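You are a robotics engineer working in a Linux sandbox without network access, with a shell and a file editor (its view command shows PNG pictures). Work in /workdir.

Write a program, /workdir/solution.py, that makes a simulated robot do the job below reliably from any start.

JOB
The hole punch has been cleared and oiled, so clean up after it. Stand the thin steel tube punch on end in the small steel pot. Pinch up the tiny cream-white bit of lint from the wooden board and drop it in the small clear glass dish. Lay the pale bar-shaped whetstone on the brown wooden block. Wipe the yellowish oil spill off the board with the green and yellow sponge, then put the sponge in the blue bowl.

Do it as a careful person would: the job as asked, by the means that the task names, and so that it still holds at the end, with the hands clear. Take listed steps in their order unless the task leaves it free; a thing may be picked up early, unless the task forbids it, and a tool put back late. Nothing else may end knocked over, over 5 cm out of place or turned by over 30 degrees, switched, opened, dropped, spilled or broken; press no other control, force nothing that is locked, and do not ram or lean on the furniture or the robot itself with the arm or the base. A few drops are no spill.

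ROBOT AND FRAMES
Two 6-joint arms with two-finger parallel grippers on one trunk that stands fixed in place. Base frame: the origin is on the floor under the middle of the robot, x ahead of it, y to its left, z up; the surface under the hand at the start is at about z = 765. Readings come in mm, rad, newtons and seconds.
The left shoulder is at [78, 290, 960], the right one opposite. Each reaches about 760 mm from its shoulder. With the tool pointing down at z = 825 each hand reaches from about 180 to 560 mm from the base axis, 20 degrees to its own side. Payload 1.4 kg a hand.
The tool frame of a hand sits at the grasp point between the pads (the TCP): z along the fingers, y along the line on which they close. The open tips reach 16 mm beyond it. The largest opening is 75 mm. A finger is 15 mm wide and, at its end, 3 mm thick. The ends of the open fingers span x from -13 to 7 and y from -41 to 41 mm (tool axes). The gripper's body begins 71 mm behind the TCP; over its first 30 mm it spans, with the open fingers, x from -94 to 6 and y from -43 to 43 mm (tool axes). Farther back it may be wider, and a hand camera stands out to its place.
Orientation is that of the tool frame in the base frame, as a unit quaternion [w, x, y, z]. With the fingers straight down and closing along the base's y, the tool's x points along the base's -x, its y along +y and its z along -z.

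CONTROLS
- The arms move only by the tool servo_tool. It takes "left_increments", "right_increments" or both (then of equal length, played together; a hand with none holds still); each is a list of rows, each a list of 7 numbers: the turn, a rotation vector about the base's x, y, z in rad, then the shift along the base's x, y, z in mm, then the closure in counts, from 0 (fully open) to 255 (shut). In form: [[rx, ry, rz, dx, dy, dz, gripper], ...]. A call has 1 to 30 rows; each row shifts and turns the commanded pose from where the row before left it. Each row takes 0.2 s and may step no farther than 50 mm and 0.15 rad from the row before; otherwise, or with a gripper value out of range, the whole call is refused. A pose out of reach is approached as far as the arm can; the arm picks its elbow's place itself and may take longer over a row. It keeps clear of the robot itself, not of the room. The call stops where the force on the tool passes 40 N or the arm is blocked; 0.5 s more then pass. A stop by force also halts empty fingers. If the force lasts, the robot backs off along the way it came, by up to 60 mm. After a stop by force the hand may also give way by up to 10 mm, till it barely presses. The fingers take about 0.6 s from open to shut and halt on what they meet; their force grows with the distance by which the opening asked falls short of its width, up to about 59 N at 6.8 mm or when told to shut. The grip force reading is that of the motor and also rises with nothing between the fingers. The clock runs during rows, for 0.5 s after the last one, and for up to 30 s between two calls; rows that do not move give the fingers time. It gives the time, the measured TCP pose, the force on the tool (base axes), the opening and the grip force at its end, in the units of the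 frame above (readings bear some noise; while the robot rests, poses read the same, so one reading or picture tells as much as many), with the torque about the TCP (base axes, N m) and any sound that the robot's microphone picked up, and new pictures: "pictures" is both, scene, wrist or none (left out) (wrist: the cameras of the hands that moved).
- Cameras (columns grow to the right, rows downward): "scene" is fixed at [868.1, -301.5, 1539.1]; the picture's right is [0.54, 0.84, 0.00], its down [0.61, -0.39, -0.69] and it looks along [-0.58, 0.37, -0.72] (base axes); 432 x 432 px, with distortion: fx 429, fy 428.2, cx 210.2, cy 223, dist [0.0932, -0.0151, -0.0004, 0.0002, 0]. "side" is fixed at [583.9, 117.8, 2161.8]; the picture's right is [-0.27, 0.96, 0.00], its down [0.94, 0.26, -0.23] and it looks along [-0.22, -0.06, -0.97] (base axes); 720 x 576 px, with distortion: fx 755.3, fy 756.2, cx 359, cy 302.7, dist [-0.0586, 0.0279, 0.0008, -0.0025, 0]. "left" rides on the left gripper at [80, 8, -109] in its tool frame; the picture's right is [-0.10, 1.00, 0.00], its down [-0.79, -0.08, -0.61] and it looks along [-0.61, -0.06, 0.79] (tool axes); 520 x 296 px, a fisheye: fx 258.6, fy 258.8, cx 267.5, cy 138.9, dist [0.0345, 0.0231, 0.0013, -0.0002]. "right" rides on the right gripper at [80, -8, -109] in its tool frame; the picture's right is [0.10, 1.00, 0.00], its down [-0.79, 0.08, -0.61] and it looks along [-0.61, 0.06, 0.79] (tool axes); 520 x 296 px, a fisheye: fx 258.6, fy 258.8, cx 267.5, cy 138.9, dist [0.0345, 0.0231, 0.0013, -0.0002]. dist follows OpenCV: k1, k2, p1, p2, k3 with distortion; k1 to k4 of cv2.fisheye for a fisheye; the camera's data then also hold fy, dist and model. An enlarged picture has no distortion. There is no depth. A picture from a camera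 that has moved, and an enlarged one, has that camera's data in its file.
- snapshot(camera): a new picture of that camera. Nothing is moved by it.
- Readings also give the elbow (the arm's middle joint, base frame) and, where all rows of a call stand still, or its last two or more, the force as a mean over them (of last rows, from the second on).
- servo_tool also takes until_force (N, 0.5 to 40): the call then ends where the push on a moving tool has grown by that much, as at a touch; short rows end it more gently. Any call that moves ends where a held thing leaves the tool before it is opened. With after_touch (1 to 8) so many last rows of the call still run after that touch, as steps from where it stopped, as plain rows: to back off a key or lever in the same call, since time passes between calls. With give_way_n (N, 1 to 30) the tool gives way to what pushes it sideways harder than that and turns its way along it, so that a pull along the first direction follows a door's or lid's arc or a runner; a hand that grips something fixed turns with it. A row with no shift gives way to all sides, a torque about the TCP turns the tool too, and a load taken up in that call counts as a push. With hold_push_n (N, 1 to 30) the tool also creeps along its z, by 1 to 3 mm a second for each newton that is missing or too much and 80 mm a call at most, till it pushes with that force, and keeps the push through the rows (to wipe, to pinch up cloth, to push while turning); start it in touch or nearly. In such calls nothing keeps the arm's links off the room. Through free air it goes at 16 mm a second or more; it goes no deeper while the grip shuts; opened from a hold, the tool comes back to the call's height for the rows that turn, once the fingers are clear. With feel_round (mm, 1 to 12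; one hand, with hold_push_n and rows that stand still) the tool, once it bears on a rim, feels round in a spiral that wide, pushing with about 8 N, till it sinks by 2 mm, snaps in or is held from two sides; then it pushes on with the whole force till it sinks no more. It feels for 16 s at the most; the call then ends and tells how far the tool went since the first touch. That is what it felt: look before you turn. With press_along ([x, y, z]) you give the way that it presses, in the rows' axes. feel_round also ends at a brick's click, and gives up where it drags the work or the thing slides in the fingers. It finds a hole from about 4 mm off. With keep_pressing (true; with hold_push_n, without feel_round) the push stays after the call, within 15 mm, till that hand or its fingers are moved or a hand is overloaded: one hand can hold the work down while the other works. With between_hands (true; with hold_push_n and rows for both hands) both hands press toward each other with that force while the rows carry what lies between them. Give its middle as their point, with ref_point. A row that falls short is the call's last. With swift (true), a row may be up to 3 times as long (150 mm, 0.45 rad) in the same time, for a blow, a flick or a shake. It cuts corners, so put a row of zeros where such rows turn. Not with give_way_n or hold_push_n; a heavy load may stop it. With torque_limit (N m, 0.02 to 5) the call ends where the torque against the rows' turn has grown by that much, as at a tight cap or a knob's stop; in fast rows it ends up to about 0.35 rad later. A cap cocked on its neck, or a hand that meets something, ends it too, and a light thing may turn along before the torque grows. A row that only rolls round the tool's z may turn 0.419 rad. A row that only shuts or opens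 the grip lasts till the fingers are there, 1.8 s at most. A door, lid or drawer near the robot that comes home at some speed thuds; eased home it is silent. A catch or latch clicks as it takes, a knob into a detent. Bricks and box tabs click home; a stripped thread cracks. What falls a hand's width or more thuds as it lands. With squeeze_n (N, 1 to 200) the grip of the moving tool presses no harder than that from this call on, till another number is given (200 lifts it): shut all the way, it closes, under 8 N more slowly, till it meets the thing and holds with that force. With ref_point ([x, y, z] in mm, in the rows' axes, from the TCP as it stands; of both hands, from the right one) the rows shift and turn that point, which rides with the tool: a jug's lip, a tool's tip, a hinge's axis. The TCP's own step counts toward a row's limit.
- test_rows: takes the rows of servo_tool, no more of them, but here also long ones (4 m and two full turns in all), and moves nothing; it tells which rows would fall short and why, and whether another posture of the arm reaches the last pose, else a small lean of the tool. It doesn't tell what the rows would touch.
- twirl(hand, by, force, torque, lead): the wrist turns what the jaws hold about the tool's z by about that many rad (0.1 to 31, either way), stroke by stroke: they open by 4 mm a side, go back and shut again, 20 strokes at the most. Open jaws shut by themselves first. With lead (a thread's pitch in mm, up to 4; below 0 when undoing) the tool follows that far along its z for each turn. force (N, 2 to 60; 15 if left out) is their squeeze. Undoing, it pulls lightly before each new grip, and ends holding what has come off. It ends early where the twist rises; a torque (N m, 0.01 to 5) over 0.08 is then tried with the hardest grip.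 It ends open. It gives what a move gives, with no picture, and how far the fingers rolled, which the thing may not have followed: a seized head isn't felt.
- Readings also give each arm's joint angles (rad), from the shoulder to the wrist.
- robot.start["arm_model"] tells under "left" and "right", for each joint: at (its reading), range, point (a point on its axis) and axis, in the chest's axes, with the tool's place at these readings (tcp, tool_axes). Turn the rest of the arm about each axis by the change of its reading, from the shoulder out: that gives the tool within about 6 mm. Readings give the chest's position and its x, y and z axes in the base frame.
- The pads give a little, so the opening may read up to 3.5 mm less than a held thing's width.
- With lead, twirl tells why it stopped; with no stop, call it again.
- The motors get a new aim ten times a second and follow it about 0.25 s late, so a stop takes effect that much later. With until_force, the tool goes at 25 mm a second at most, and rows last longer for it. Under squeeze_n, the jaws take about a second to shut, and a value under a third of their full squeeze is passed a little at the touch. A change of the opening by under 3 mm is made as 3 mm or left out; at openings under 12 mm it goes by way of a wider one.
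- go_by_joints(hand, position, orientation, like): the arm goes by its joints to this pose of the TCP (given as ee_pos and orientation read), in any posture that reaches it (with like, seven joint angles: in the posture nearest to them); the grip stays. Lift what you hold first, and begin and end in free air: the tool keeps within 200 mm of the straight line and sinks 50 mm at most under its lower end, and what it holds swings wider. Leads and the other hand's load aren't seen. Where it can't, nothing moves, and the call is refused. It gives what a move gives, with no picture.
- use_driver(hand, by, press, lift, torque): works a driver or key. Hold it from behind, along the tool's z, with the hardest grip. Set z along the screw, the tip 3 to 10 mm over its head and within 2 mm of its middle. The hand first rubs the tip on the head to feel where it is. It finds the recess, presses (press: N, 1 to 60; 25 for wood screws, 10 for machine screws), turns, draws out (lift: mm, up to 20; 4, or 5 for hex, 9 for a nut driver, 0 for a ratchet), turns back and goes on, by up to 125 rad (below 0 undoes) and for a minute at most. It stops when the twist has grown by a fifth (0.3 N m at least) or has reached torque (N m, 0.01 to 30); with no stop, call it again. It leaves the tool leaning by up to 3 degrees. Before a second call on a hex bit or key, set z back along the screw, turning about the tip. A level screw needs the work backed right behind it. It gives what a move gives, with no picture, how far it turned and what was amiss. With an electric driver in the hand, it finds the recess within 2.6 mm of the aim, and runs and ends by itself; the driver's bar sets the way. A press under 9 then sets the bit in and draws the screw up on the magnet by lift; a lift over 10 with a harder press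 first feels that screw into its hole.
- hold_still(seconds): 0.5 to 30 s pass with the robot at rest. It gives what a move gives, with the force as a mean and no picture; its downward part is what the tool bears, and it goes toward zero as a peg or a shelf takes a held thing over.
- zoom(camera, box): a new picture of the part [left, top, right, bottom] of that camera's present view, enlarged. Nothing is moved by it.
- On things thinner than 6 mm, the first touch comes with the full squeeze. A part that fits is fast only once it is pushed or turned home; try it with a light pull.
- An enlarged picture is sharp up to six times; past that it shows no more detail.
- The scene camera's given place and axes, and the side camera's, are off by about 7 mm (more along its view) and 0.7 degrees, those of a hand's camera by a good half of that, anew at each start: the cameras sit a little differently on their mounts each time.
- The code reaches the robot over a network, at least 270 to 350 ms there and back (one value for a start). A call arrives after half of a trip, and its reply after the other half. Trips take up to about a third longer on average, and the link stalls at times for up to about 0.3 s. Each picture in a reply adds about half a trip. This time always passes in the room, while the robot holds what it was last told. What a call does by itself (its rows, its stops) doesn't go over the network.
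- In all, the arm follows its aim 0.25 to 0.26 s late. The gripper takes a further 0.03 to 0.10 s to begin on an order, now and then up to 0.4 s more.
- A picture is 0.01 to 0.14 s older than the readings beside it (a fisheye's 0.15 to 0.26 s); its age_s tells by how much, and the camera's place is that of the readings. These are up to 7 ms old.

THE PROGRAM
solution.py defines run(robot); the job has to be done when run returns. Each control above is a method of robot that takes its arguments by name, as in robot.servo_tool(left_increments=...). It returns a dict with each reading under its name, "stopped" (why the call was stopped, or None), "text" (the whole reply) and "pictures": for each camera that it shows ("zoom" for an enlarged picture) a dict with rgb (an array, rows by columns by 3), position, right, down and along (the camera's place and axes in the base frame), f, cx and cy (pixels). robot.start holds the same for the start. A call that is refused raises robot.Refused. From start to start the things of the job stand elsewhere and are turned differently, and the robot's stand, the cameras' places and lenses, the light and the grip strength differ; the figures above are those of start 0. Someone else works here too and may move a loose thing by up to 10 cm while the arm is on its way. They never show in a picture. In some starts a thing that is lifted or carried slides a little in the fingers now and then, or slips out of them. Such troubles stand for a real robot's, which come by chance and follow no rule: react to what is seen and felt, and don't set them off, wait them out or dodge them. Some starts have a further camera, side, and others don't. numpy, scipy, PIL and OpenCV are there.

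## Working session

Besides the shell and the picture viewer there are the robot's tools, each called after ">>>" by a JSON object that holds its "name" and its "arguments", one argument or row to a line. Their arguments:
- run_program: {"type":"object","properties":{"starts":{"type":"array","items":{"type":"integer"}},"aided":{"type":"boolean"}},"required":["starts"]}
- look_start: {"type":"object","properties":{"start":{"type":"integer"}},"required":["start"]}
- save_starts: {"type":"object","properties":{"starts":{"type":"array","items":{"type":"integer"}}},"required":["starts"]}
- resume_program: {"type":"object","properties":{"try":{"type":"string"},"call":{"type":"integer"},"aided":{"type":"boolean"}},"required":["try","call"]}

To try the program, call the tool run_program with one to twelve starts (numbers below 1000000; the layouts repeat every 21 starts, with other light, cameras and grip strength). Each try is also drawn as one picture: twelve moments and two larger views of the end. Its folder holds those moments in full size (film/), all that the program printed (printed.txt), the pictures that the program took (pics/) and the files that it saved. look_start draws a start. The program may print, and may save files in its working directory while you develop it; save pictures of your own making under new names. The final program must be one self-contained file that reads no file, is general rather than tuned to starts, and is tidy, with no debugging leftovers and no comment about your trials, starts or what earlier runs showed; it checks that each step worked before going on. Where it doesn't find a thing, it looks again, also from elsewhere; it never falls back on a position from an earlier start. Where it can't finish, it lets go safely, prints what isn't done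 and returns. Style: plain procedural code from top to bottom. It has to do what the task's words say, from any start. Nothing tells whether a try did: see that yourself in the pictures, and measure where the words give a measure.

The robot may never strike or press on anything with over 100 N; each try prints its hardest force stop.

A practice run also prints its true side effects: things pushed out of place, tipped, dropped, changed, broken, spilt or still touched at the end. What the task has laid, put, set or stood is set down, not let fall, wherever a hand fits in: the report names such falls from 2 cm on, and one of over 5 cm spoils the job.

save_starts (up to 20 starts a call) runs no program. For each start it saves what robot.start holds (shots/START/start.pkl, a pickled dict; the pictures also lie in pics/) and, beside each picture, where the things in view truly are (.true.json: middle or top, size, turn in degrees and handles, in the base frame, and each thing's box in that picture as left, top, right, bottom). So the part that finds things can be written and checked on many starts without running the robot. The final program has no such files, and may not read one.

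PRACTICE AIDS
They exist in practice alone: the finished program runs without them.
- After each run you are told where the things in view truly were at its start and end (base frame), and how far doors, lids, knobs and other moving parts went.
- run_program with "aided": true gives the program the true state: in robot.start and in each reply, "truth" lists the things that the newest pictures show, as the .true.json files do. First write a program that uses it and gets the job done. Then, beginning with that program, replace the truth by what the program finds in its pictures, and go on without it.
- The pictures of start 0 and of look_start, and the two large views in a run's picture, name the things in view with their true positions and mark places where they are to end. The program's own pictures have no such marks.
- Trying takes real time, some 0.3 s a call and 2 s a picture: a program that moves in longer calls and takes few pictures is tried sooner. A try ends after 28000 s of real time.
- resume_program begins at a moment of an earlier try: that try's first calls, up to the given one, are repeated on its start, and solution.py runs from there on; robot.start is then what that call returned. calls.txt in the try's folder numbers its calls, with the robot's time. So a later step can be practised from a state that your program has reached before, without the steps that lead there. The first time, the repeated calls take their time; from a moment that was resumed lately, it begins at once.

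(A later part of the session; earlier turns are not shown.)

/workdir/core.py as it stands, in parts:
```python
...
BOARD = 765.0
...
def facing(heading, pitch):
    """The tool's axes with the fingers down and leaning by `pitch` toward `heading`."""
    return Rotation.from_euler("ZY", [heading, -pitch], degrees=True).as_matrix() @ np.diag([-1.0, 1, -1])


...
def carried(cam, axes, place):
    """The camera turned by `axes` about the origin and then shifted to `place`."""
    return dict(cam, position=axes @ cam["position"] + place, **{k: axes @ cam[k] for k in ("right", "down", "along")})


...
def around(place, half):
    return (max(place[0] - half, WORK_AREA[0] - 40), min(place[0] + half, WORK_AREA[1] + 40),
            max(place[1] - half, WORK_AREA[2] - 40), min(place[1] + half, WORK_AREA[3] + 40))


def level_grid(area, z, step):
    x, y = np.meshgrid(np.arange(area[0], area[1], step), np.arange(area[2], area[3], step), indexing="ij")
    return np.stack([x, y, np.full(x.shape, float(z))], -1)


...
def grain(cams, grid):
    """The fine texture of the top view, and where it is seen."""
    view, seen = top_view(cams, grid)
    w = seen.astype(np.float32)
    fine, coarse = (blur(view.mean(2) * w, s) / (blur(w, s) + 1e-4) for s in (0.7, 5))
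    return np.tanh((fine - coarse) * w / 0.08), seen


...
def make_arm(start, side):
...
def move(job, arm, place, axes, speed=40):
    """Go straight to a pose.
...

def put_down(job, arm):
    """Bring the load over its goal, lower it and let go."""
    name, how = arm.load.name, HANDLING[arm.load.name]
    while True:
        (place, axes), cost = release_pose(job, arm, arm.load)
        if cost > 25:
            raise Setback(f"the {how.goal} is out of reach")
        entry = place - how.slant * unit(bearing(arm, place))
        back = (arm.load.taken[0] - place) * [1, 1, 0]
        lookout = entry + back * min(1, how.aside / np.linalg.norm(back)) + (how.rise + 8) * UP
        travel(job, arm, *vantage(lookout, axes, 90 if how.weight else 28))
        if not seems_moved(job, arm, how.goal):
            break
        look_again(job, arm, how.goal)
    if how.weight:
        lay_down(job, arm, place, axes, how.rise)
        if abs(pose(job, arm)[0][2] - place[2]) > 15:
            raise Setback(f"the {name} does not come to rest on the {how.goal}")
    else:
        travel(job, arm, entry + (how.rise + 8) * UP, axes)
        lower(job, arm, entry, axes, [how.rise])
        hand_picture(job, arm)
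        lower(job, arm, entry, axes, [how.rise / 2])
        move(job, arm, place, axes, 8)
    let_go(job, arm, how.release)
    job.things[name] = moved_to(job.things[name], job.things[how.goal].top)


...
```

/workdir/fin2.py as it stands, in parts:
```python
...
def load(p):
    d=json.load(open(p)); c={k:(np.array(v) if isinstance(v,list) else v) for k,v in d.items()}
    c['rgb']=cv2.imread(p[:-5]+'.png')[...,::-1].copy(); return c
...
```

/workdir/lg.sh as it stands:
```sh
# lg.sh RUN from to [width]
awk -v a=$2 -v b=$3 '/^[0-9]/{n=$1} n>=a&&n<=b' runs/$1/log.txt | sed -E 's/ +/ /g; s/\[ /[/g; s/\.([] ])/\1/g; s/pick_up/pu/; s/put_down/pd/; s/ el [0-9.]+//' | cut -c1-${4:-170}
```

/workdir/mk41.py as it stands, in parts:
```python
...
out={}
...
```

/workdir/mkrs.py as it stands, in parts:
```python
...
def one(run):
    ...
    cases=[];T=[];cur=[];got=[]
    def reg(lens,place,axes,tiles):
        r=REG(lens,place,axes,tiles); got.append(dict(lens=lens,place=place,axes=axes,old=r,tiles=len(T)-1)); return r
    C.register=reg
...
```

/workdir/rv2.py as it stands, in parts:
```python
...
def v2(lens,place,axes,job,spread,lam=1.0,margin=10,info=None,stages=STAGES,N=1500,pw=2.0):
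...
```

```bash
cd /workdir && awk '/is_in_place lint True/{f=1} /is_in_place stone True/{f=0} f' runs/054_start52509/log.txt | grep -v -E "^ +find (bowl|sponge|dish|oil|pot|lint|punch) s" | sed -E 's/ +/ /g; s/\[ /[/g; s/\.([] ])/\1/g; s/pick_up/pu/; s/put_down/pd/; s/ el [0-9.]+//; s/ t[0-9.]+ [0-9]+ d \[[^]]*\]//; s/\.0//g' | cut -c1-170
```

```text
 is_in_place lint True cpu 55
 find block s [615 -127 787] 38 s0.80
 find block s none
 find stone s [600 78 810] 2 s0.63
 find stone s none
 choose_grasp right (0, 55, 0)
78 pu/travel r p [505 86 926] [-5 34 10] F [-11 -11 -4] w 75 | to [530 76 887] err [-19 -21 25] 3.6
 register FAIL
 is_where_mapped stone True
81 pu/travel r p [590 105 864] [-7 57 11] F [0 -0 1] w 75 | to [600 78 847] err [-2 -3 -2] 1.4
82 pu/travel r p [591 108 852] [-8 58 12] F [-1 -2 0] w 75 | to [600 78 837] err [-0 -1 -5] 0.4
 register FAIL
 is_where_mapped stone True
85 pu/lower r p [592 110 852] [-9 59 12] F [-3 -4 1] w 62.1 | to [600 78 827] err [0 1 5] 0.5
86 pu/lower r p [592 108 832] [-9 58 12] F [4 5 1] w 62.1 | to [600 78 811] err [-0 -0 1] 0.3
87 pu/lower r p [591 108 815] [-8 58 12] F [-6 -5 2] w 62.1 | to [600 78 797] err [-1 -1 -1] 0.3
88 pu/close_on/grip r p [592 104 814] [-8 58 10] F [-6 -5 1] w 32.8 
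89 pu/lift r p [581 102 824] [-4 55 8] F [1 0 -3] w 32.6 ['stopped in row 22 (right hand): the arm was blocked; the commanded pose is now the measured one'] | to [599 74 
90 pu/lift r p [587 102 873] [-7 57 10] F [-3 -3 -4] w 32.6 | to [599 74 861] err [-4 -1 -7] 1.1
91 pd/travel r p [585 -39 840] [36 54 -1] F [0 0 -4] w 32.6 ['stopped in row 18 (right hand): the arm was blocked; the commanded pose is now the measured one'] | to [609 
 register FAIL
 is_where_mapped block False
94 pd/look_again/travel/lift r p [583 -42 899] [35 55 -1] F [-3 -1 -4] w 32.6 | to [590 -65 880] err [-1 -1 -1] 0.6
95 pd/look_again/travel r p [588 103 868] [-11 56 15] F [-7 -8 -6] w 32.6 | to [599 74 850] err [-3 -0 -2] 3.5
96 pd/look_again/travel r p [594 105 858] [-10 58 13] F [0 -1 -4] w 32.6 | to [599 74 831] err [3 2 8] 1.3
 find block s none
106 recover/put_back/travel r p [591 103 840] [-7 58 10] F [-2 -3 -4] w 32.6 | to [599 74 826] err [-1 -1 -4] 0.5
107 recover/put_back/lay_down r p [592 106 815] [-8 58 11] F [-1 -1 2] w 32.6 
108 recover/let_go/grip r p [591 104 813] [-7 58 9] F [-5 -5 1] w 49.8 
109 recover/let_go r p [553 100 844] [-5 57 7] F [-1 -1 -1] w 49.8 | to [563 73 841] err [-1 -4 -13] 1.5
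 recover done
110 survey/park/travel/lift r p [554 100 869] [-6 57 8] F [2 2 -0] w 74.7 | to [561 69 847] err [2 0 4] 0.8
111 survey/park/travel r p [207 -515 968] [-57 21 2] F [-1 2 -3] w 74.7 | to [209 -513 960] err [-1 2 3] 0.3
 is_in_place stone False cpu 65
 find block s [615 -127 787] 38 s0.81
 find stone s [600 86 810] 2 s0.63
 find stone s none
 choose_grasp right (0, 55, 0)
121 pu/travel r p [498 86 917] [-4 33 9] F [-9 -10 -4] w 74.7 | to [530 84 887] err [-25 -29 18] 2.7
 register FAIL
 is_where_mapped stone True
124 pu/travel r p [593 118 870] [-9 58 14] F [-1 -2 1] w 74.7 | to [600 86 847] err [2 2 3] 1
125 pu/travel r p [590 113 847] [-7 57 10] F [-8 -9 -0] w 74.7 | to [600 86 837] err [-2 -2 -9] 1.1
 register FAIL
 is_where_mapped stone True
128 pu/lower r p [591 116 848] [-8 58 12] F [3 2 -1] w 61.8 | to [600 86 827] err [-1 0 1] 0.3
129 pu/lower r p [594 119 842] [-10 59 14] F [0 1 1] w 61.8 | to [600 86 811] err [3 3 11] 1.3
130 pu/lower r p [592 117 832] [-9 58 13] F [2 2 1] w 61.8 | to [600 86 811] err [0 1 1] 0.4
131 pu/lower r p [590 114 812] [-8 57 11] F [-7 -6 1] w 61.8 | to [600 86 797] err [-2 -2 -4] 0.8
132 pu/close_on/grip r p [591 110 811] [-7 58 10] F [-4 -5 3] w 33 
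133 pu/lift r p [596 120 865] [-12 59 16] F [2 2 -4] w 32.8 | to [599 80 827] err [7 10 17] 3.8
134 pd/travel r p [603 -30 868] [39 61 -5] F [1 0 -4] w 32.8 | to [608 -53 850] err [1 -2 -5] 4.1
 register FAIL
136 pd/lay_down r p [610 -106 836] [35 60 0] F [-1 -0 2] w 32.6 
137 pd/let_go/grip r p [610 -106 836] [35 60 0] F [-2 0 1] w 49.8 
138 pd/let_go r p [579 -126 877] [35 60 1] F [1 2 -0] w 49.8 | to [584 -150 861] err [-1 2 -5] 0.9
139 survey/park/travel r p [209 -514 965] [-57 21 2] F [-3 5 -4] w 74.7 | to [209 -513 960] err [-0 2 1] 0.3
 find stone s [618 -114 832] 34 s0.59
```

```bash
cd /workdir && export OMP_NUM_THREADS=1 OPENBLAS_NUM_THREADS=1; cat > d58.py <<'E'
import pickle,cv2,numpy as np,sys
ims=[]
for run,ns in (('054_start52509',(79,83,92)),('054_start115518',(69,73,124))):
    R=pickle.load(open(f'runs/{run}/rec.pkl','rb'))
    ims.append(np.hstack([list(r[4].values())[0]['rgb'][...,::-1] for r in R if r[0] in ns]))
cv2.imwrite('v/a.png',np.vstack(ims))
E
python d58.py; sed -n 40,60p mkrs.py
```

```text
                if job.edges is None:
                    job.edges=board_edges(job.tiles); now,job.now=job.now,S
                    for a in job.arms: take(a,S['pictures'][a.side],('start',0),{})
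                    job.now=now
        elif r[2]=='snapshot':
            e=[e for e in ev if e[0]<r[0]]
            if not e or 'search' in r[1]: continue
            e=e[-1]; arm=A[r[5]['camera']]; k=k+1 if e is last else 1; last=e
            held='put_down' in r[1] or 'wipe' in r[1]
            arm.load=as_load(e[4][e[1]],*grasp_pose(e[4][e[1]],*e[3])) if held and e[1] in e[4] else None
            take(arm,r[4][arm.side],(e[1],k),e[4]); arm.load=None
    pickle.dump(dict(cases=cases,tiles=T[:max(c['tiles'] for c in cases)+1],edges=job.edges,S={k:v for k,v in S.items() if k!='pictures'}),open(f'rs/{run}.pkl','wb'))
    print(run,len(cases),flush=True)
REG=C.register
if __name__=='__main__':
    from multiprocessing import Pool
    runs=[p.split('/')[1] for p in sorted(glob.glob('runs/*/rec.pkl')) if p[5:8]>='016' and p[5:8]!='039']
    with Pool(2) as P: P.map(one,runs,1)
```

View /workdir/v/a.png

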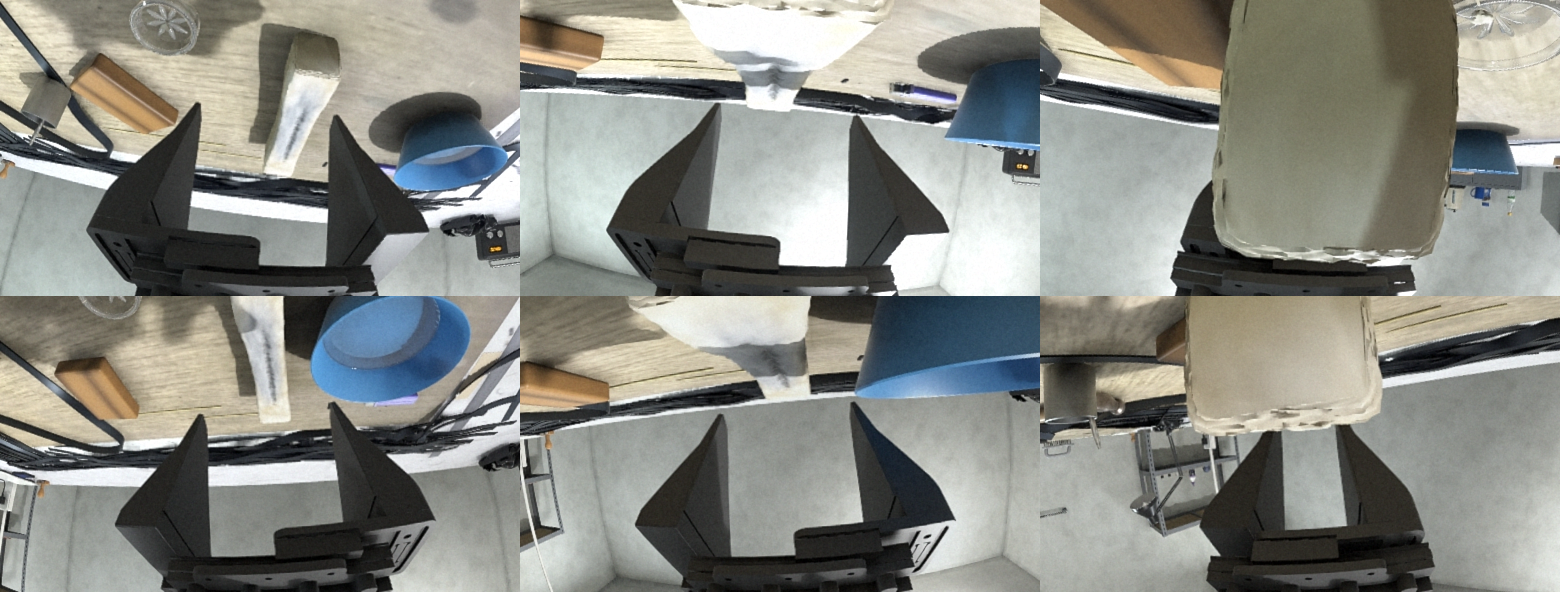

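```bash
cd /workdir && export OMP_NUM_THREADS=1 OPENBLAS_NUM_THREADS=1; sed -e 's/core_v7/core/g' -e 's/def reg(lens,place,axes,tiles)/def reg(lens,place,axes,tiles,spread)/; s/r=REG(lens,place,axes,tiles)/r=REG(lens,place,axes,tiles,spread)/' -e "s/if p\[5:8\]>='016' and p\[5:8\]!='039'/if p[5:8]>='054'/" mkrs.py > mkrs2.py; python mkrs2.py; cat > d59.py <<'E'
from rv2 import *
import pickle
np.set_printoptions(suppress=True,linewidth=200,precision=1)
BIG=np.r_[[6]*3,[0.02]*3]; START=np.r_[[25]*3,[0.06]*3]
D=pickle.load(open('rs/054_start52509.pkl','rb')); ims=[]
for c in D['cases']:
    job=SimpleNamespace(tiles=D['tiles'][c['tiles']],edges=D['edges'],things=c['things'])
    info=[]; r=v2(c['lens'],c['place'],c['axes'],job,BIG,margin=1000,info=info)
    print(c['label'],c['side'],None if c['old'] is None else c['old'][:3],None if r is None else np.r_[r[:3],np.degrees(r[3:])],[tuple(np.round(i,2).tolist()) for i in info[:3]])
    if c['label']==('stone',1):
        grid=level_grid(around(c['place']+70*c['axes'][:,2],280),BOARD,1.25); cam=carried(c['lens'],c['axes'],c['place'])
        a,b=grain([cam],grid)[0],grain(job.tiles,grid)[0]
        ims.append(np.hstack([a,b])*120+128)
cv2.imwrite('v/a.png',np.vstack(ims))
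E
python d59.py
```

```text
054_start172 17
054_start115518 21
054_start179 17
054_start181 17
054_start84013 18
054_start52509 20
('start', 0) left [-0.  -3.3 15. ] [-3.9 -1.9 12.2  1.7  2.6 -0.8] [(1107.0, 966.0, 358.0, 0.46), (787.0, 496.0, 267.0, 0.48), (1214.0, 628.0, 334.0, 0.42)]
('start', 0) right [ -0.  -26.8   8.9] [ -1.1 -28.8   4.7  -4.3   4.3   1.8] [(986.0, 871.0, 348.0, 0.56), (716.0, 561.0, 286.0, 0.65), (1100.0, 792.0, 366.0, 0.57)]
('punch', 1) right [ 1.5 -4.6 -8.3] [ 1.1 -5.9 -9.8 -0.3 -1.2 -0. ] [(441.0, 353.0, 73.0, 0.32), (316.0, 139.0, 51.0, 0.32), (500.0, 184.0, 102.0, 0.3)]
('punch', 2) right [-0.7 -4.8 -3.3] [-0.3 -3.4 -0.8  1.  -0.3  0.2] [(349.0, 268.0, 58.0, 0.34), (240.0, 114.0, 44.0, 0.33), (403.0, 156.0, 89.0, 0.27)]
('punch', 3) right [-3.   7.7  0.3] [-2.9  8.1  0.   0.3  1.5  0.2] [(692.0, 630.0, 298.0, 0.47), (475.0, 324.0, 193.0, 0.52), (769.0, 482.0, 312.0, 0.49)]
('punch', 4) right [ 0.9  2.3 -1.2] [ 1.   2.2 -1.1  0.3 -0.2  0.5] [(156.0, 137.0, 75.0, 0.53), (107.0, 81.0, 62.0, 0.54), (220.0, 158.0, 76.0, 0.45)]
('lint', 1) left [ -0.7   4.6 -12.1] [ -0.7   4.8 -12.3  -0.   -0.7  -0. ] [(634.0, 537.0, 225.0, 0.36), (430.0, 236.0, 132.0, 0.34), (686.0, 338.0, 265.0, 0.4)]
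('lint', 2) left [ 0.2  0.1 -2.6] [ 0.3  0.1 -2.6  0.  -0.3  0.1] [(435.0, 355.0, 105.0, 0.38), (298.0, 162.0, 68.0, 0.38), (483.0, 200.0, 143.0, 0.35)]
('lint', 3) left [-0.3 -1.5  0.5] [-0.2 -1.9  0.5 -0.1 -0.2 -0.5] [(597.0, 552.0, 297.0, 0.49), (398.0, 277.0, 198.0, 0.51), (651.0, 469.0, 316.0, 0.57)]
('lint', 4) left [ 0.2  0.8 -1.3] [ 0.2  0.7 -1.3  0.1  0.1  0. ] [(516.0, 477.0, 246.0, 0.46), (363.0, 251.0, 156.0, 0.48), (572.0, 398.0, 285.0, 0.53)]
('stone', 1) right None None [(716.0, 381.0, 8.0, 0.18), (504.0, 112.0, 10.0, 0.2)]
('stone', 2) right None None []
('stone', 3) right None None []
('stone', 1) right None [-39.9  -1.3  -0.4   1.2   2.5  -1.6] [(736.0, 477.0, 15.0, 0.2), (538.0, 181.0, 15.0, 0.26), (866.0, 112.0, 12.0, 0.08)]
('stone', 2) right None None [(82.0, 43.0, 8.0, 0.27)]
('stone', 3) right None None []
('sponge', 1) left [-1.1  8.  -0.3] [-3.2  5.9  1.7 -0.2 -0.6  0.5] [(683.0, 584.0, 211.0, 0.51), (494.0, 343.0, 147.0, 0.52), (782.0, 413.0, 166.0, 0.45)]
('sponge', 2) left [-2.2 -1.3  2.6] [-0.7  0.   2.3  0.2  0.4 -0.4] [(525.0, 449.0, 181.0, 0.46), (367.0, 222.0, 93.0, 0.47), (598.0, 257.0, 108.0, 0.4)]
('sponge', 3) left [ 0.5 -2.4  1.3] [ 1.4 -2.7  1.5  0.2  0.3  0.1] [(265.0, 252.0, 171.0, 0.54), (186.0, 144.0, 115.0, 0.56), (314.0, 248.0, 205.0, 0.65)]
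('sponge', 4) left [ 0.1 -0.2 -0.7] [ 0.3 -0.5 -0.9 -0.2  0.1 -0.2] [(270.0, 254.0, 153.0, 0.53), (192.0, 139.0, 107.0, 0.54), (323.0, 243.0, 190.0, 0.62)][ WARN:0@27.835] global loadsave.cpp:1063 imwrite_ Unsupported depth image for selected encoder is fallbacked to CV_8U.
```

View /workdir/v/a.png

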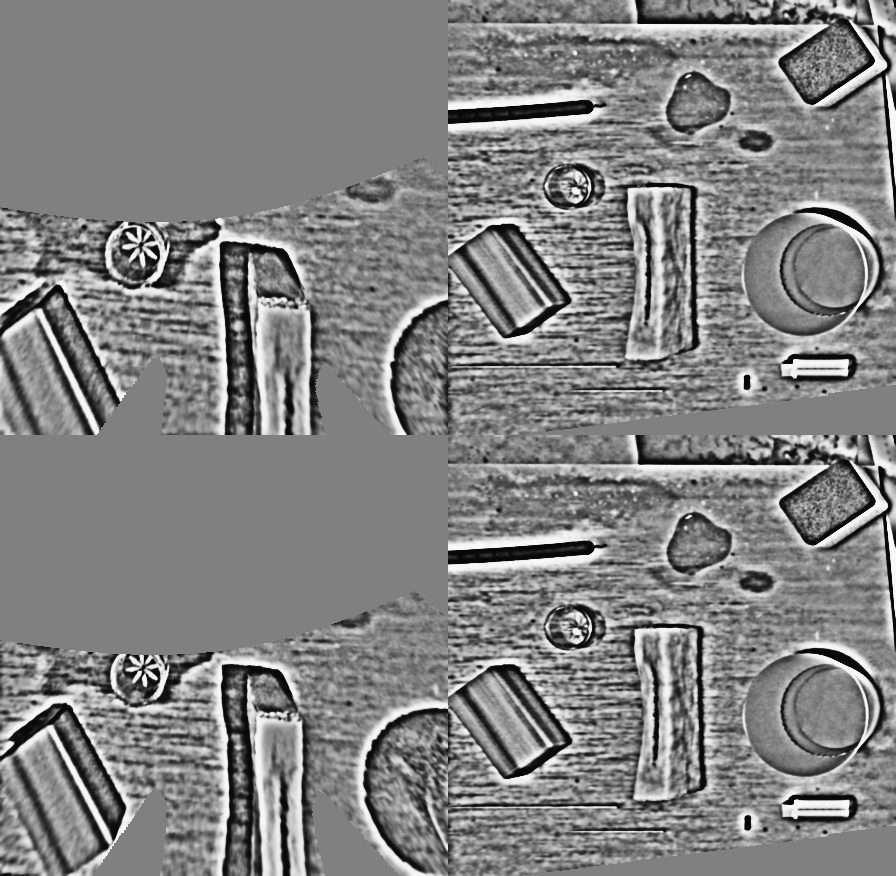

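```bash
cd /workdir && export OMP_NUM_THREADS=1 OPENBLAS_NUM_THREADS=1; python - <<'E'
import pickle,numpy as np,glob
from scipy.spatial.transform import Rotation
np.set_printoptions(suppress=True,linewidth=200,precision=2)
R=pickle.load(open('runs/054_start52509/rec.pkl','rb'))
for r in R:
    if r[0] in (77,78,79,81,82,83,121,122):
        print(r[0],r[1],r[2],r[3].get('t'),r[3].get('right_ee_pos'),r[3].get('right_joint angles'), list(r[3].keys()) if r[2]=='snapshot' else len(r[5].get('right_increments',[])))
        if r[2]=='snapshot': p=r[4]['right']; print({k:v for k,v in p.items() if k!='rgb'}); print(r[3]['text'][:300])
# lens place in the tool frame for every snapshot
for p in sorted(glob.glob('runs/054*/rec.pkl')):
    R=pickle.load(open(p,'rb')); out=[]
    for r in R:
        if r[2] in('servo_tool','start'): now=r[3]
        if r[2]=='snapshot':
            s=r[5]['camera']; A=Rotation.from_quat(np.roll(now[s+'_orientation'],-1)).as_matrix(); c=r[4][s]
            out.append(np.linalg.norm(A.T@(np.array(c['position'])-now[s+'_ee_pos'])-[80,8 if s=='left' else -8,-109]))
    print(p,np.round(out,1))
E
```

```text
77 survey/scene_pictures zoom None None None 0
78 pick_up/travel servo_tool 170.3 [504.7, 86.1, 925.6] [0.75, 1.023, 0.0, 0.583, 0.991, 1.862, 0.7] 20
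79 pick_up/seems_moved/hand_picture snapshot None None None ['stopped', 'text', 'taken']
{'position': array([375. ,  68.1, 965.5]), 'right': array([-0.09,  0.99,  0.08]), 'down': array([ 0.33, -0.04,  0.94]), 'along': array([ 0.94,  0.11, -0.32]), 'f': 258.6, 'cx': 267.5, 'cy': 138.9, 'fy': 258.8, 'dist': array([ 0.03,  0.02,  0.  , -0.  ]), 'model': 'fisheye', 'age_s': 0.216}
taken
81 pick_up/travel servo_tool 174.2 [590.0, 105.2, 864.2] [0.754, 1.143, 0.0, 0.803, 0.3, 2.117, 0.515] 7
82 pick_up/travel servo_tool 175.8 [591.4, 107.7, 851.5] [0.757, 1.157, 0.0, 0.838, 0.232, 2.124, 0.51] 4
83 pick_up/seems_moved/hand_picture snapshot None None None ['stopped', 'text', 'taken']
{'position': array([456.3,  96.8, 840.2]), 'right': array([-0.08,  1.  ,  0.02]), 'down': array([-0.11, -0.03,  0.99]), 'along': array([0.99, 0.08, 0.11]), 'f': 258.6, 'cx': 267.5, 'cy': 138.9, 'fy': 258.8, 'dist': array([ 0.03,  0.02,  0.  , -0.  ]), 'model': 'fisheye', 'age_s': 0.206}
taken
121 pick_up/travel servo_tool 250.2 [497.7, 86.5, 917.0] [0.761, 1.0, 0.0, 0.651, 0.963, 1.873, 0.705] 20
122 pick_up/seems_moved/hand_picture snapshot None None None ['stopped', 'text', 'taken']
{'position': array([370.1,  70. , 962.9]), 'right': array([-0.09,  0.99,  0.07]), 'down': array([ 0.32, -0.04,  0.95]), 'along': array([ 0.94,  0.11, -0.32]), 'f': 258.6, 'cx': 267.5, 'cy': 138.9, 'fy': 258.8, 'dist': array([ 0.03,  0.02,  0.  , -0.  ]), 'model': 'fisheye', 'age_s': 0.233}
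taken
runs/054_start115518/rec.pkl [1.2 1.3 1.3 1.  1.9 2.1 2.1 1.9 1.9 1.4 2.  2.  2.  1.9 2.  2.3 2.1 2.1 2. ]
runs/054_start172/rec.pkl [0.9 1.  0.9 0.9 1.2 1.1 1.3 1.6 1.6 1.3 1.2 1.6 1.5 1.5 2.7]
runs/054_start179/rec.pkl [1.  1.5 1.2 0.7 1.8 2.  2.3 1.8 2.2 1.7 1.7 2.  2.1 1.9 2.2]
runs/054_start181/rec.pkl [1.3 0.9 1.2 1.1 1.9 2.2 2.  1.8 1.9 1.7 1.7 2.  2.1 1.5 1.7]
runs/054_start52509/rec.pkl [1.2 1.1 1.2 1.3 2.2 2.2 2.3 2.2 4.9 1.  1.3 1.4 1.4 1.  2.3 2.2 1.9 1.9]
runs/054_start84013/rec.pkl [1.1 1.1 0.8 1.  1.9 1.7 1.6 1.6 1.7 1.7 1.9 2.  1.4 1.5 1.2 2.4]
```

```bash
cd /workdir && cat > solution.py <<'E'
import numpy as np
def run(robot):
    s=robot.start; print(s['t'],s['right_ee_pos'],s['right_joint angles'],s['right_contact_force'])
    for i in range(3):
        p=robot.snapshot(camera='right')['pictures']['right']; print(np.round(p['position'],1),np.round(p['along'],3),p['age_s'])
    for i in range(4):
        s=robot.hold_still(seconds=0.5); print(s['t'],s['right_ee_pos'],s['right_joint angles'],s['right_contact_force'])
    p=robot.snapshot(camera='right')['pictures']['right']; print(np.round(p['position'],1),np.round(p['along'],3),p['age_s'])
E
sed -n 76,82p runs/054_start52509/calls.txt | cut -c1-200
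```

```text
76 157.6 s zoom
77 158.0 s zoom
78 170.3 s servo_tool
79 170.6 s snapshot
80 171.7 s zoom
81 174.2 s servo_tool
82 175.8 s servo_tool
```

>>> {"name": "resume_program", "arguments": {
  "try": "054_start52509",
  "call": 78
}}

```text
start 52509: the program ran to its end; ended at 177 s after 8 calls; force stops 0; side effects: sponge was laid on the spill, not wiped over it; picture: runs/055_start52509/film.png
truly, at the start (base frame, mm): fine hole punch middle [368.0, -290.0, 768.0], turned 64.0 degrees; tool pot middle [611.0, -233.0, 793.0], turned -69.0 degrees; glass dish middle [500.0, -37.0, 774.0], turned -90.0 degrees; whetstone middle [599.0, 80.0, 788.0], turned 0.0 degrees; burnishing block middle [613.0, -115.0, 776.0], turned -144.0 degrees; sponge middle [352.0, 279.0, 781.0]; water bowl middle [598.0, 275.0, 793.0], turned -159.0 degrees; cobbler's hammer middle [501.0, -448.0, 778.0], turned 46.0 degrees; looped strap middle [604.0, -332.0, 774.0], its own corners [[254.0, -258.0, 761.0], [485.0, -631.0, 791.0], [766.0, -377.0, 765.0], [755.0, -215.0, 766.0]], 96% lying open
truly, at the end (base frame, mm): fine hole punch middle [633.0, -243.0, 808.0], turned -64.0 degrees; tool pot middle [614.0, -232.0, 793.0], turned -68.0 degrees; bit of lint middle [505.0, -39.0, 773.0], turned -82.0 degrees; glass dish middle [500.0, -37.0, 774.0], turned -90.0 degrees; whetstone middle [599.0, 80.0, 788.0], turned 0.0 degrees; burnishing block middle [613.0, -115.0, 776.0], turned -144.0 degrees; sponge middle [352.0, 279.0, 781.0]; water bowl middle [598.0, 275.0, 793.0], turned -159.0 degrees; short skewer middle [750.0, 0.0, 766.0], turned -90.0 degrees; leather scrap middle [740.0, 160.0, 766.0], turned -90.0 degrees; oily skewer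 middle [720.0, -100.0, 766.0], turned -90.0 degrees; lighter middle [720.0, 250.0, 770.0], turned -90.0 degrees; brown paper middle [420.0, 751.0, 769.0], its own corners [[348.0, 810.0, 774.0], [388.0, 676.0, 780.0], [478.0, 687.0, 785.0], [463.0, 835.0, 774.0]], 100% lying open; steel rule middle [584.0, 398.0, 762.0], turned 14.0 degrees; scrap of card middle [683.0, 384.0, 760.0], its own corners [[619.0, 390.0, 760.0], [624.0, 358.0, 760.0], [748.0, 377.0, 760.0], [743.0, 410.0, 760.0]], 100% lying open; leather strap middle [895.0, 99.0, 762.0], its own corners [[786.0, 492.0, 765.0], [925.0, -306.0, 761.0], [947.0, -16.0, 761.0], [881.0, 289.0, 761.0]], 100% lying open
170.3 [504.6, 86.3, 925.4] [0.75, 1.023, 0.0, 0.583, 0.991, 1.862, 0.7] [-9.9, -10.9, -3.2]
[374.9  67.9 965.4] [ 0.941  0.112 -0.32 ] 0.206
[374.6  67.6 965.9] [ 0.94   0.112 -0.321] 0.234
[374.6  67.6 965.9] [ 0.94   0.112 -0.321] 0.222
172.9 [502.2, 84.0, 920.8] [0.75, 1.026, 0.0, 0.585, 1.004, 1.862, 0.7] [-9.0, -8.7, -3.2]
174.2 [502.3, 84.1, 920.9] [0.75, 1.026, 0.0, 0.585, 1.004, 1.862, 0.7] [-8.5, -8.8, -3.2]
175.4 [502.3, 84.1, 920.9] [0.75, 1.028, 0.0, 0.585, 1.004, 1.862, 0.7] [-8.0, -7.5, -1.8]
176.7 [502.3, 84.2, 921.0] [0.75, 1.028, 0.0, 0.583, 1.004, 1.862, 0.7] [-8.2, -9.0, -3.3]
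[375.6  68.5 967.8] [ 0.942  0.114 -0.314] 0.232
```

```bash
cd /workdir && cp core.py solution.py; ls runs/055_start52509/pics runs/055_start52509/film; python - <<'E'
import cv2,glob,numpy as np
P=sorted(glob.glob('runs/055_start52509/pics/*right.png'))
a=np.hstack([cv2.imread(p) for p in (P[-4],P[-3],P[-1])])
F=sorted(glob.glob('runs/055_start52509/film/*'))
b=cv2.imread(F[-1]); print(b.shape); b=cv2.resize(b,None,fx=600/b.shape[0],fy=600/b.shape[0]); c=np.zeros((600,a.shape[1],3),np.uint8); c[:,:min(b.shape[1],a.shape[1])]=b[:,:a.shape[1]]
cv2.imwrite('v/a.png',np.vstack([a,c]))
E
```

```text
runs/055_start52509/film:
00_0s.png
01_45s.png
02_55s.png
03_69s.png
04_79s.png
05_90s.png
06_106s.png
07_119s.png
08_134s.png
09_150s.png
10_158s.png
11_177s.png

runs/055_start52509/pics:
098_right.json
098_right.png
099_right.json
099_right.png
100_right.json
100_right.png
105_right.json
105_right.png
(400, 640, 3)
```

View /workdir/v/a.png

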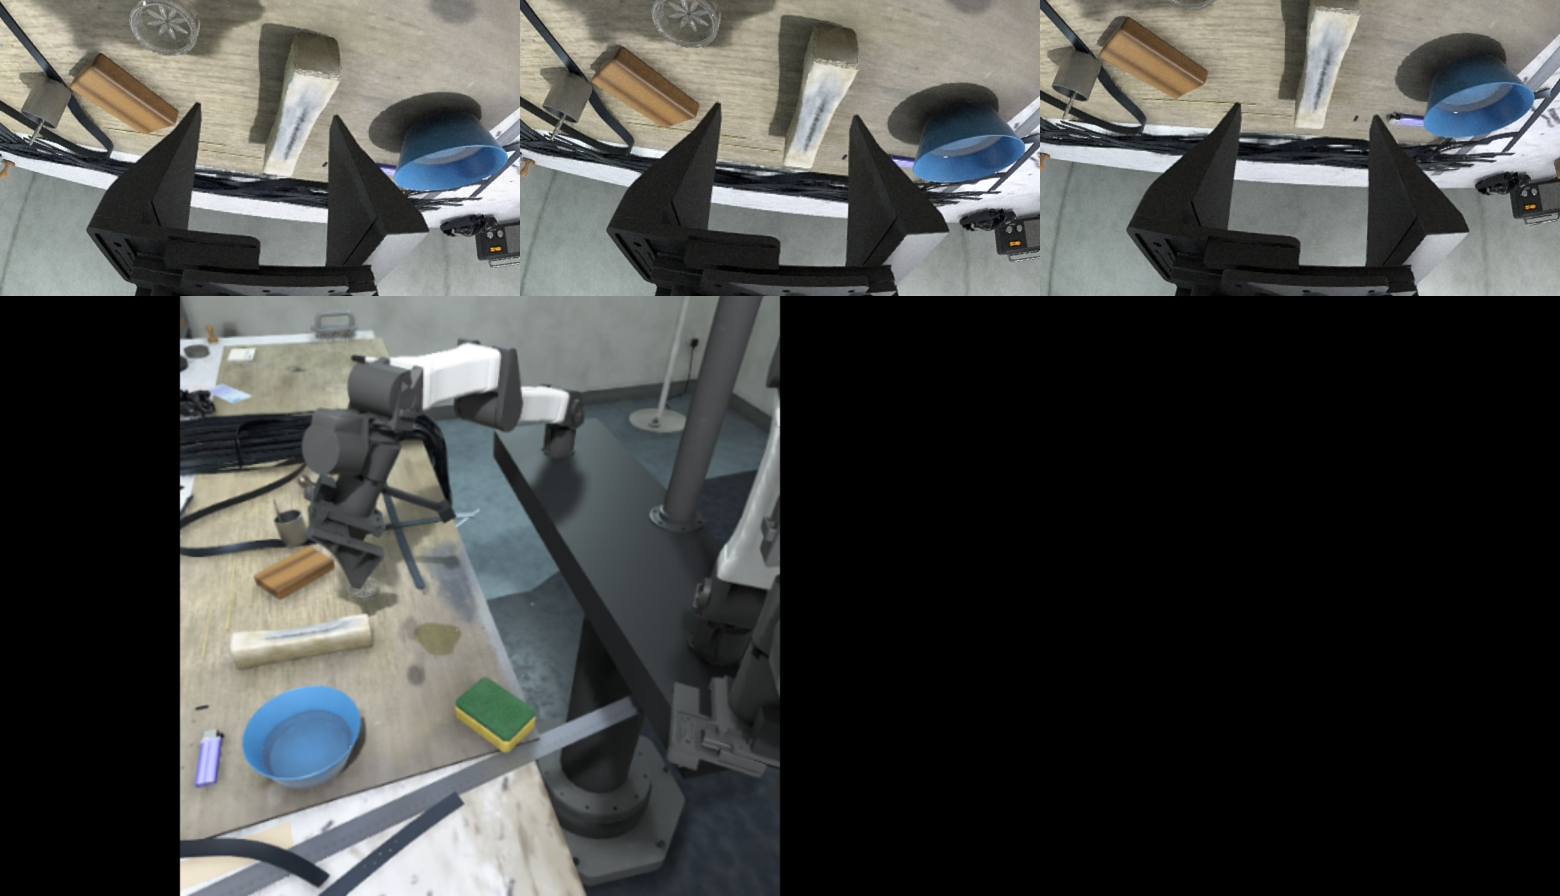

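```bash
cd /workdir && cat > d60.py <<'E'
import cv2,glob,numpy as np,sys,json
for run in sys.argv[1:]:
    P=sorted(glob.glob(f'runs/{run}/pics/*right.png')+glob.glob(f'runs/{run}/pics/*left.png')); I=[cv2.imread(p,0) for p in P]
    for p,i in zip(P,I):
        t=I[-1][20:90,150:370]; f=cv2.matchTemplate(cv2.copyMakeBorder(i,40,0,0,0,cv2.BORDER_REPLICATE),t,cv2.TM_CCOEFF_NORMED); _,pk,_,at=cv2.minMaxLoc(f); d=json.load(open(p[:-3]+'json'))
        print(p[-14:],round(pk,2),at[0]-150,at[1]-60,np.round(d['position'],1),np.round(d['along'],3),d.get('age_s'))
E
python d60.py 055_start52509; cat runs/055_start52509/calls.txt | tail -10
python - <<'E'
import pickle,numpy as np
np.set_printoptions(suppress=True,linewidth=200,precision=3)
R=pickle.load(open('runs/054_start52509/rec.pkl','rb'))
for r in R:
    if r[0]==78: print(np.array(r[5]['right_increments'])[[0,-1]]); print(r[3]['text'])
E
```

```text
/098_right.png 0.67 16 51 [374.9  67.9 965.4] [ 0.941  0.112 -0.32 ] 0.206
/099_right.png 0.73 15 41 [374.6  67.6 965.9] [ 0.94   0.112 -0.321] 0.234
/100_right.png 0.89 10 22 [374.6  67.6 965.9] [ 0.94   0.112 -0.321] 0.222
/105_right.png 1.0 0 0 [375.6  68.5 967.8] [ 0.942  0.114 -0.314] 0.232
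77 158.0 s zoom
78 170.3 s servo_tool
79 170.6 s snapshot
80 171.0 s snapshot
81 171.4 s snapshot
82 172.9 s hold_still
83 174.2 s hold_still
84 175.4 s hold_still
85 176.7 s hold_still
86 177.0 s snapshot
[[-0.001 -0.015  0.058 17.396 35.4   -2.47   0.   ]
 [-0.006  0.007  0.    -1.191 -1.119 -3.051  0.   ]]
t: 170.3
left_ee_pos: [204.1, 526.6, 966.2]
left_orientation: [0.142, -0.466, 0.87, 0.078]
left_contact_force: [-1.0, -2.3, -0.1]
left_torque: [0.03, 0.02, 0.05]
left_width: 74.9
left_grasp_force: 0.0
left_joint angles: [-1.004, -0.148, 0.0, 2.011, 0.951, 1.567, -0.019]
left_elbow: [50.0, 284.1, 1221.1]
right_ee_pos: [504.7, 86.1, 925.6]
right_orientation: [0.292, 0.015, 0.954, 0.072]
right_contact_force: [-10.6, -11.0, -4.0]
right_torque: [0.02, -0.06, -0.05]
right_width: 75.0
right_grasp_force: 0.1
right_joint angles: [0.75, 1.023, 0.0, 0.583, 0.991, 1.862, 0.7]
right_elbow: [238.9, -133.0, 1098.0]
right joints allow a turn about the tool's z of: [1.222, -0.175]
chest position: [-0.0, 0.1, 959.7]
chest axes: [[1.0, 0.0, 0.0], [0.0, 1.0, 0.0], [0.0, 0.0, 1.0]]
```

```bash
cd /workdir && python - <<'E'
import pickle,numpy as np
R=pickle.load(open('runs/054_start52509/rec.pkl','rb')); S=R[0][3]
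def lit(x):
    if isinstance(x,dict): return {k:lit(v) for k,v in x.items()}
    if isinstance(x,np.ndarray): return x.tolist()
    return x
open('solution.py','w').write(open('core.py').read()+f'''
S0={ {k:lit(S[k]) for k in ('arm_model','chest position')}!r}
def run(robot):
    np.set_printoptions(suppress=True,precision=2,linewidth=200)
    job=SimpleNamespace(robot=robot,now=robot.start,things={{}},arms=[make_arm(S0,s) for s in('left','right')]); arm=job.arms[1]
    def look(label):
        t0=job.now['t']; P=[robot.snapshot(camera='right')['pictures']['right'] for i in range(3)]; F=job.now['right_contact_force']; q=np.array(job.now['right_joint angles'])
        for s in (0.5,2):
            job.now=robot.hold_still(seconds=s); P.append(robot.snapshot(camera='right')['pictures']['right'])
        I=[cv2.cvtColor(p['rgb'],cv2.COLOR_RGB2GRAY) for p in P]; out=[]
        for i,p in zip(I[:-1],P):
            f=cv2.matchTemplate(cv2.copyMakeBorder(i,40,0,0,0,cv2.BORDER_REPLICATE),I[-1][20:90,150:370],cv2.TM_CCOEFF_NORMED); _,pk,_,at=cv2.minMaxLoc(f)
            out.append((at[0]-150,at[1]-60,round(float(np.degrees(np.linalg.norm(p['along']-P[-1]['along']))),1)))
        print(label,out,'F',F,'q',q,'dq',np.array(job.now['right_joint angles'])-q)
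    def go(p,h,pi,speed=40): move(job,arm,np.array(p,float),facing(h,pi),speed)
    go([368,-270,870],64,-28); look('punch')
    go([368,-270,820],64,-28); look('punch low')
    go([500,-230,910],5,28); look('pot vantage')
    go([630,-230,900],5,55); look('pot')
    go([209,-513,960],-55,15); go([430,20,887],0,28); look('stone near vantage')
    go([209,-513,960],-55,15); go([530,76,887],0,28); look('stone far vantage')
    go([600,78,850],0,55); look('stone')
    go([209,-513,960],-55,15); go([600,78,887],0,55); look('stone v7')
''')
E
```

```text
(no output)
```

>>> {"name": "resume_program", "arguments": {
  "try": "054_start52509",
  "call": 2
}}

```text
start 52509: the program ran to its end; ended at 98 s after 67 calls; force stops 0; side effects: sponge was laid on the spill, not wiped over it; picture: runs/056_start52509/film.png
truly, at the start (base frame, mm): fine hole punch middle [368.0, -290.0, 768.0], turned 64.0 degrees; tool pot middle [611.0, -233.0, 793.0], turned -69.0 degrees; glass dish middle [500.0, -37.0, 774.0], turned -90.0 degrees; whetstone middle [599.0, 80.0, 788.0], turned 0.0 degrees; burnishing block middle [613.0, -115.0, 776.0], turned -144.0 degrees; sponge middle [352.0, 279.0, 781.0]; water bowl middle [598.0, 275.0, 793.0], turned -159.0 degrees; cobbler's hammer middle [501.0, -448.0, 778.0], turned 46.0 degrees; looped strap middle [604.0, -332.0, 774.0], its own corners [[254.0, -258.0, 761.0], [485.0, -631.0, 791.0], [766.0, -377.0, 765.0], [755.0, -215.0, 766.0]], 96% lying open
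truly, at the end (base frame, mm): fine hole punch middle [368.0, -290.0, 768.0], turned 64.0 degrees; tool pot middle [611.0, -233.0, 793.0], turned -69.0 degrees; glass dish middle [500.0, -37.0, 774.0], turned -90.0 degrees; whetstone middle [599.0, 80.0, 788.0], turned 0.0 degrees; burnishing block middle [613.0, -115.0, 776.0], turned -144.0 degrees; sponge middle [352.0, 279.0, 781.0]; water bowl middle [598.0, 275.0, 793.0], turned -159.0 degrees; short skewer middle [750.0, 0.0, 766.0], turned -90.0 degrees; leather scrap middle [740.0, 160.0, 766.0], turned -90.0 degrees; spark wheel middle [716.0, 213.0, 770.0], turned to -0.0 degrees (shut 0.0, open 360.0); gas lever middle [710.0, 219.0, 770.0], slid to -0.0 (shut 0.0, open 3.0); oily skewer middle [720.0, -100.0, 766.0], turned -90.0 degrees; lighter middle [720.0, 250.0, 770.0], turned -90.0 degrees; leather strap middle [895.0, 99.0, 762.0], its own corners [[786.0, 492.0, 765.0], [925.0, -306.0, 761.0], [947.0, -16.0, 761.0], [881.0, 289.0, 761.0]], 100% lying open; leather strap middle [908.0, 58.0, 764.0], its own corners [[839.0, 55.0, 770.0], [835.0, 9.0, 772.0], [927.0, -383.0, 766.0], [998.0, 494.0, 766.0]], 100% lying open; leather strap middle [900.0, -58.0, 769.0], its own corners [[833.0, 301.0, 793.0], [943.0, -486.0, 761.0], [962.0, -154.0, 767.0], [948.0, -88.0, 769.0]], 100% lying open
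truly, parts that move: spark wheel turns from 0 (shut) to 360 (open) degrees: -0 at the start, -0 to -0 on the way, -0 at the end; gas lever slides from 0 (shut) to 3 (open) mm: -0 at the start, -0 to -0 on the way, -0 at the end
punch [(0, 0, 0.0), (0, 0, 0.0), (0, 0, 0.0), (0, 0, 0.0)] F [-0.9, -0.4, 1.3] q [ 0.35  0.65  0.    1.56  1.29  1.89 -0.7 ] dq [0. 0. 0. 0. 0. 0. 0.]
punch low [(0, -1, 0.1), (0, -1, 0.1), (0, -1, 0.1), (0, 0, 0.0)] F [0.3, 0.1, 2.2] q [ 0.36  0.75  0.    1.63  1.13  1.9  -0.7 ] dq [ 0.  0.  0.  0. -0.  0.  0.]
pot vantage [(0, 0, 0.0), (0, 0, 0.0), (0, 0, 0.0), (0, 0, 0.0)] F [-1.1, 0.4, -0.1] q [0.16 0.43 0.   1.62 0.62 1.6  0.05] dq [0. 0. 0. 0. 0. 0. 0.]
pot [(1, 0, 0.0), (1, 0, 0.0), (1, 0, 0.0), (0, 0, 0.0)] F [-0.4, -0.1, 1.8] q [ 0.13  0.59  0.    1.62 -0.04  1.6   0.03] dq [0. 0. 0. 0. 0. 0. 0.]
stone near vantage [(0, 0, 0.0), (0, 0, 0.0), (0, 0, 0.0), (0, 0, 0.0)] F [-0.9, -1.4, 0.4] q [0.76 0.67 0.   1.3  0.79 1.89 0.71] dq [0. 0. 0. 0. 0. 0. 0.]
stone far vantage [(10, 32, 0.4), (5, 12, 0.5), (0, 1, 0.0), (0, 0, 0.0)] F [-10.7, -9.3, -4.1] q [0.71 0.99 0.   0.69 1.03 1.87 0.64] dq [ 0.    0.    0.   -0.02  0.01  0.    0.  ]
stone [(0, 0, 0.0), (0, 0, 0.0), (0, 0, 0.0), (0, 0, 0.0)] F [-9.8, -10.5, -0.3] q [0.72 1.23 0.   0.64 0.46 2.14 0.47] dq [ 0.  0.  0. -0.  0.  0.  0.]
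stone v7 [(-53, 24, 0.2), (-51, 23, 0.7), (10, 17, 0.7), (0, 0, 0.0)] F [-12.5, -11.2, -0.8] q [0.72 1.14 0.   0.62 0.5  2.13 0.47] dq [ 0.    0.02  0.   -0.01  0.03  0.   -0.  ]
```

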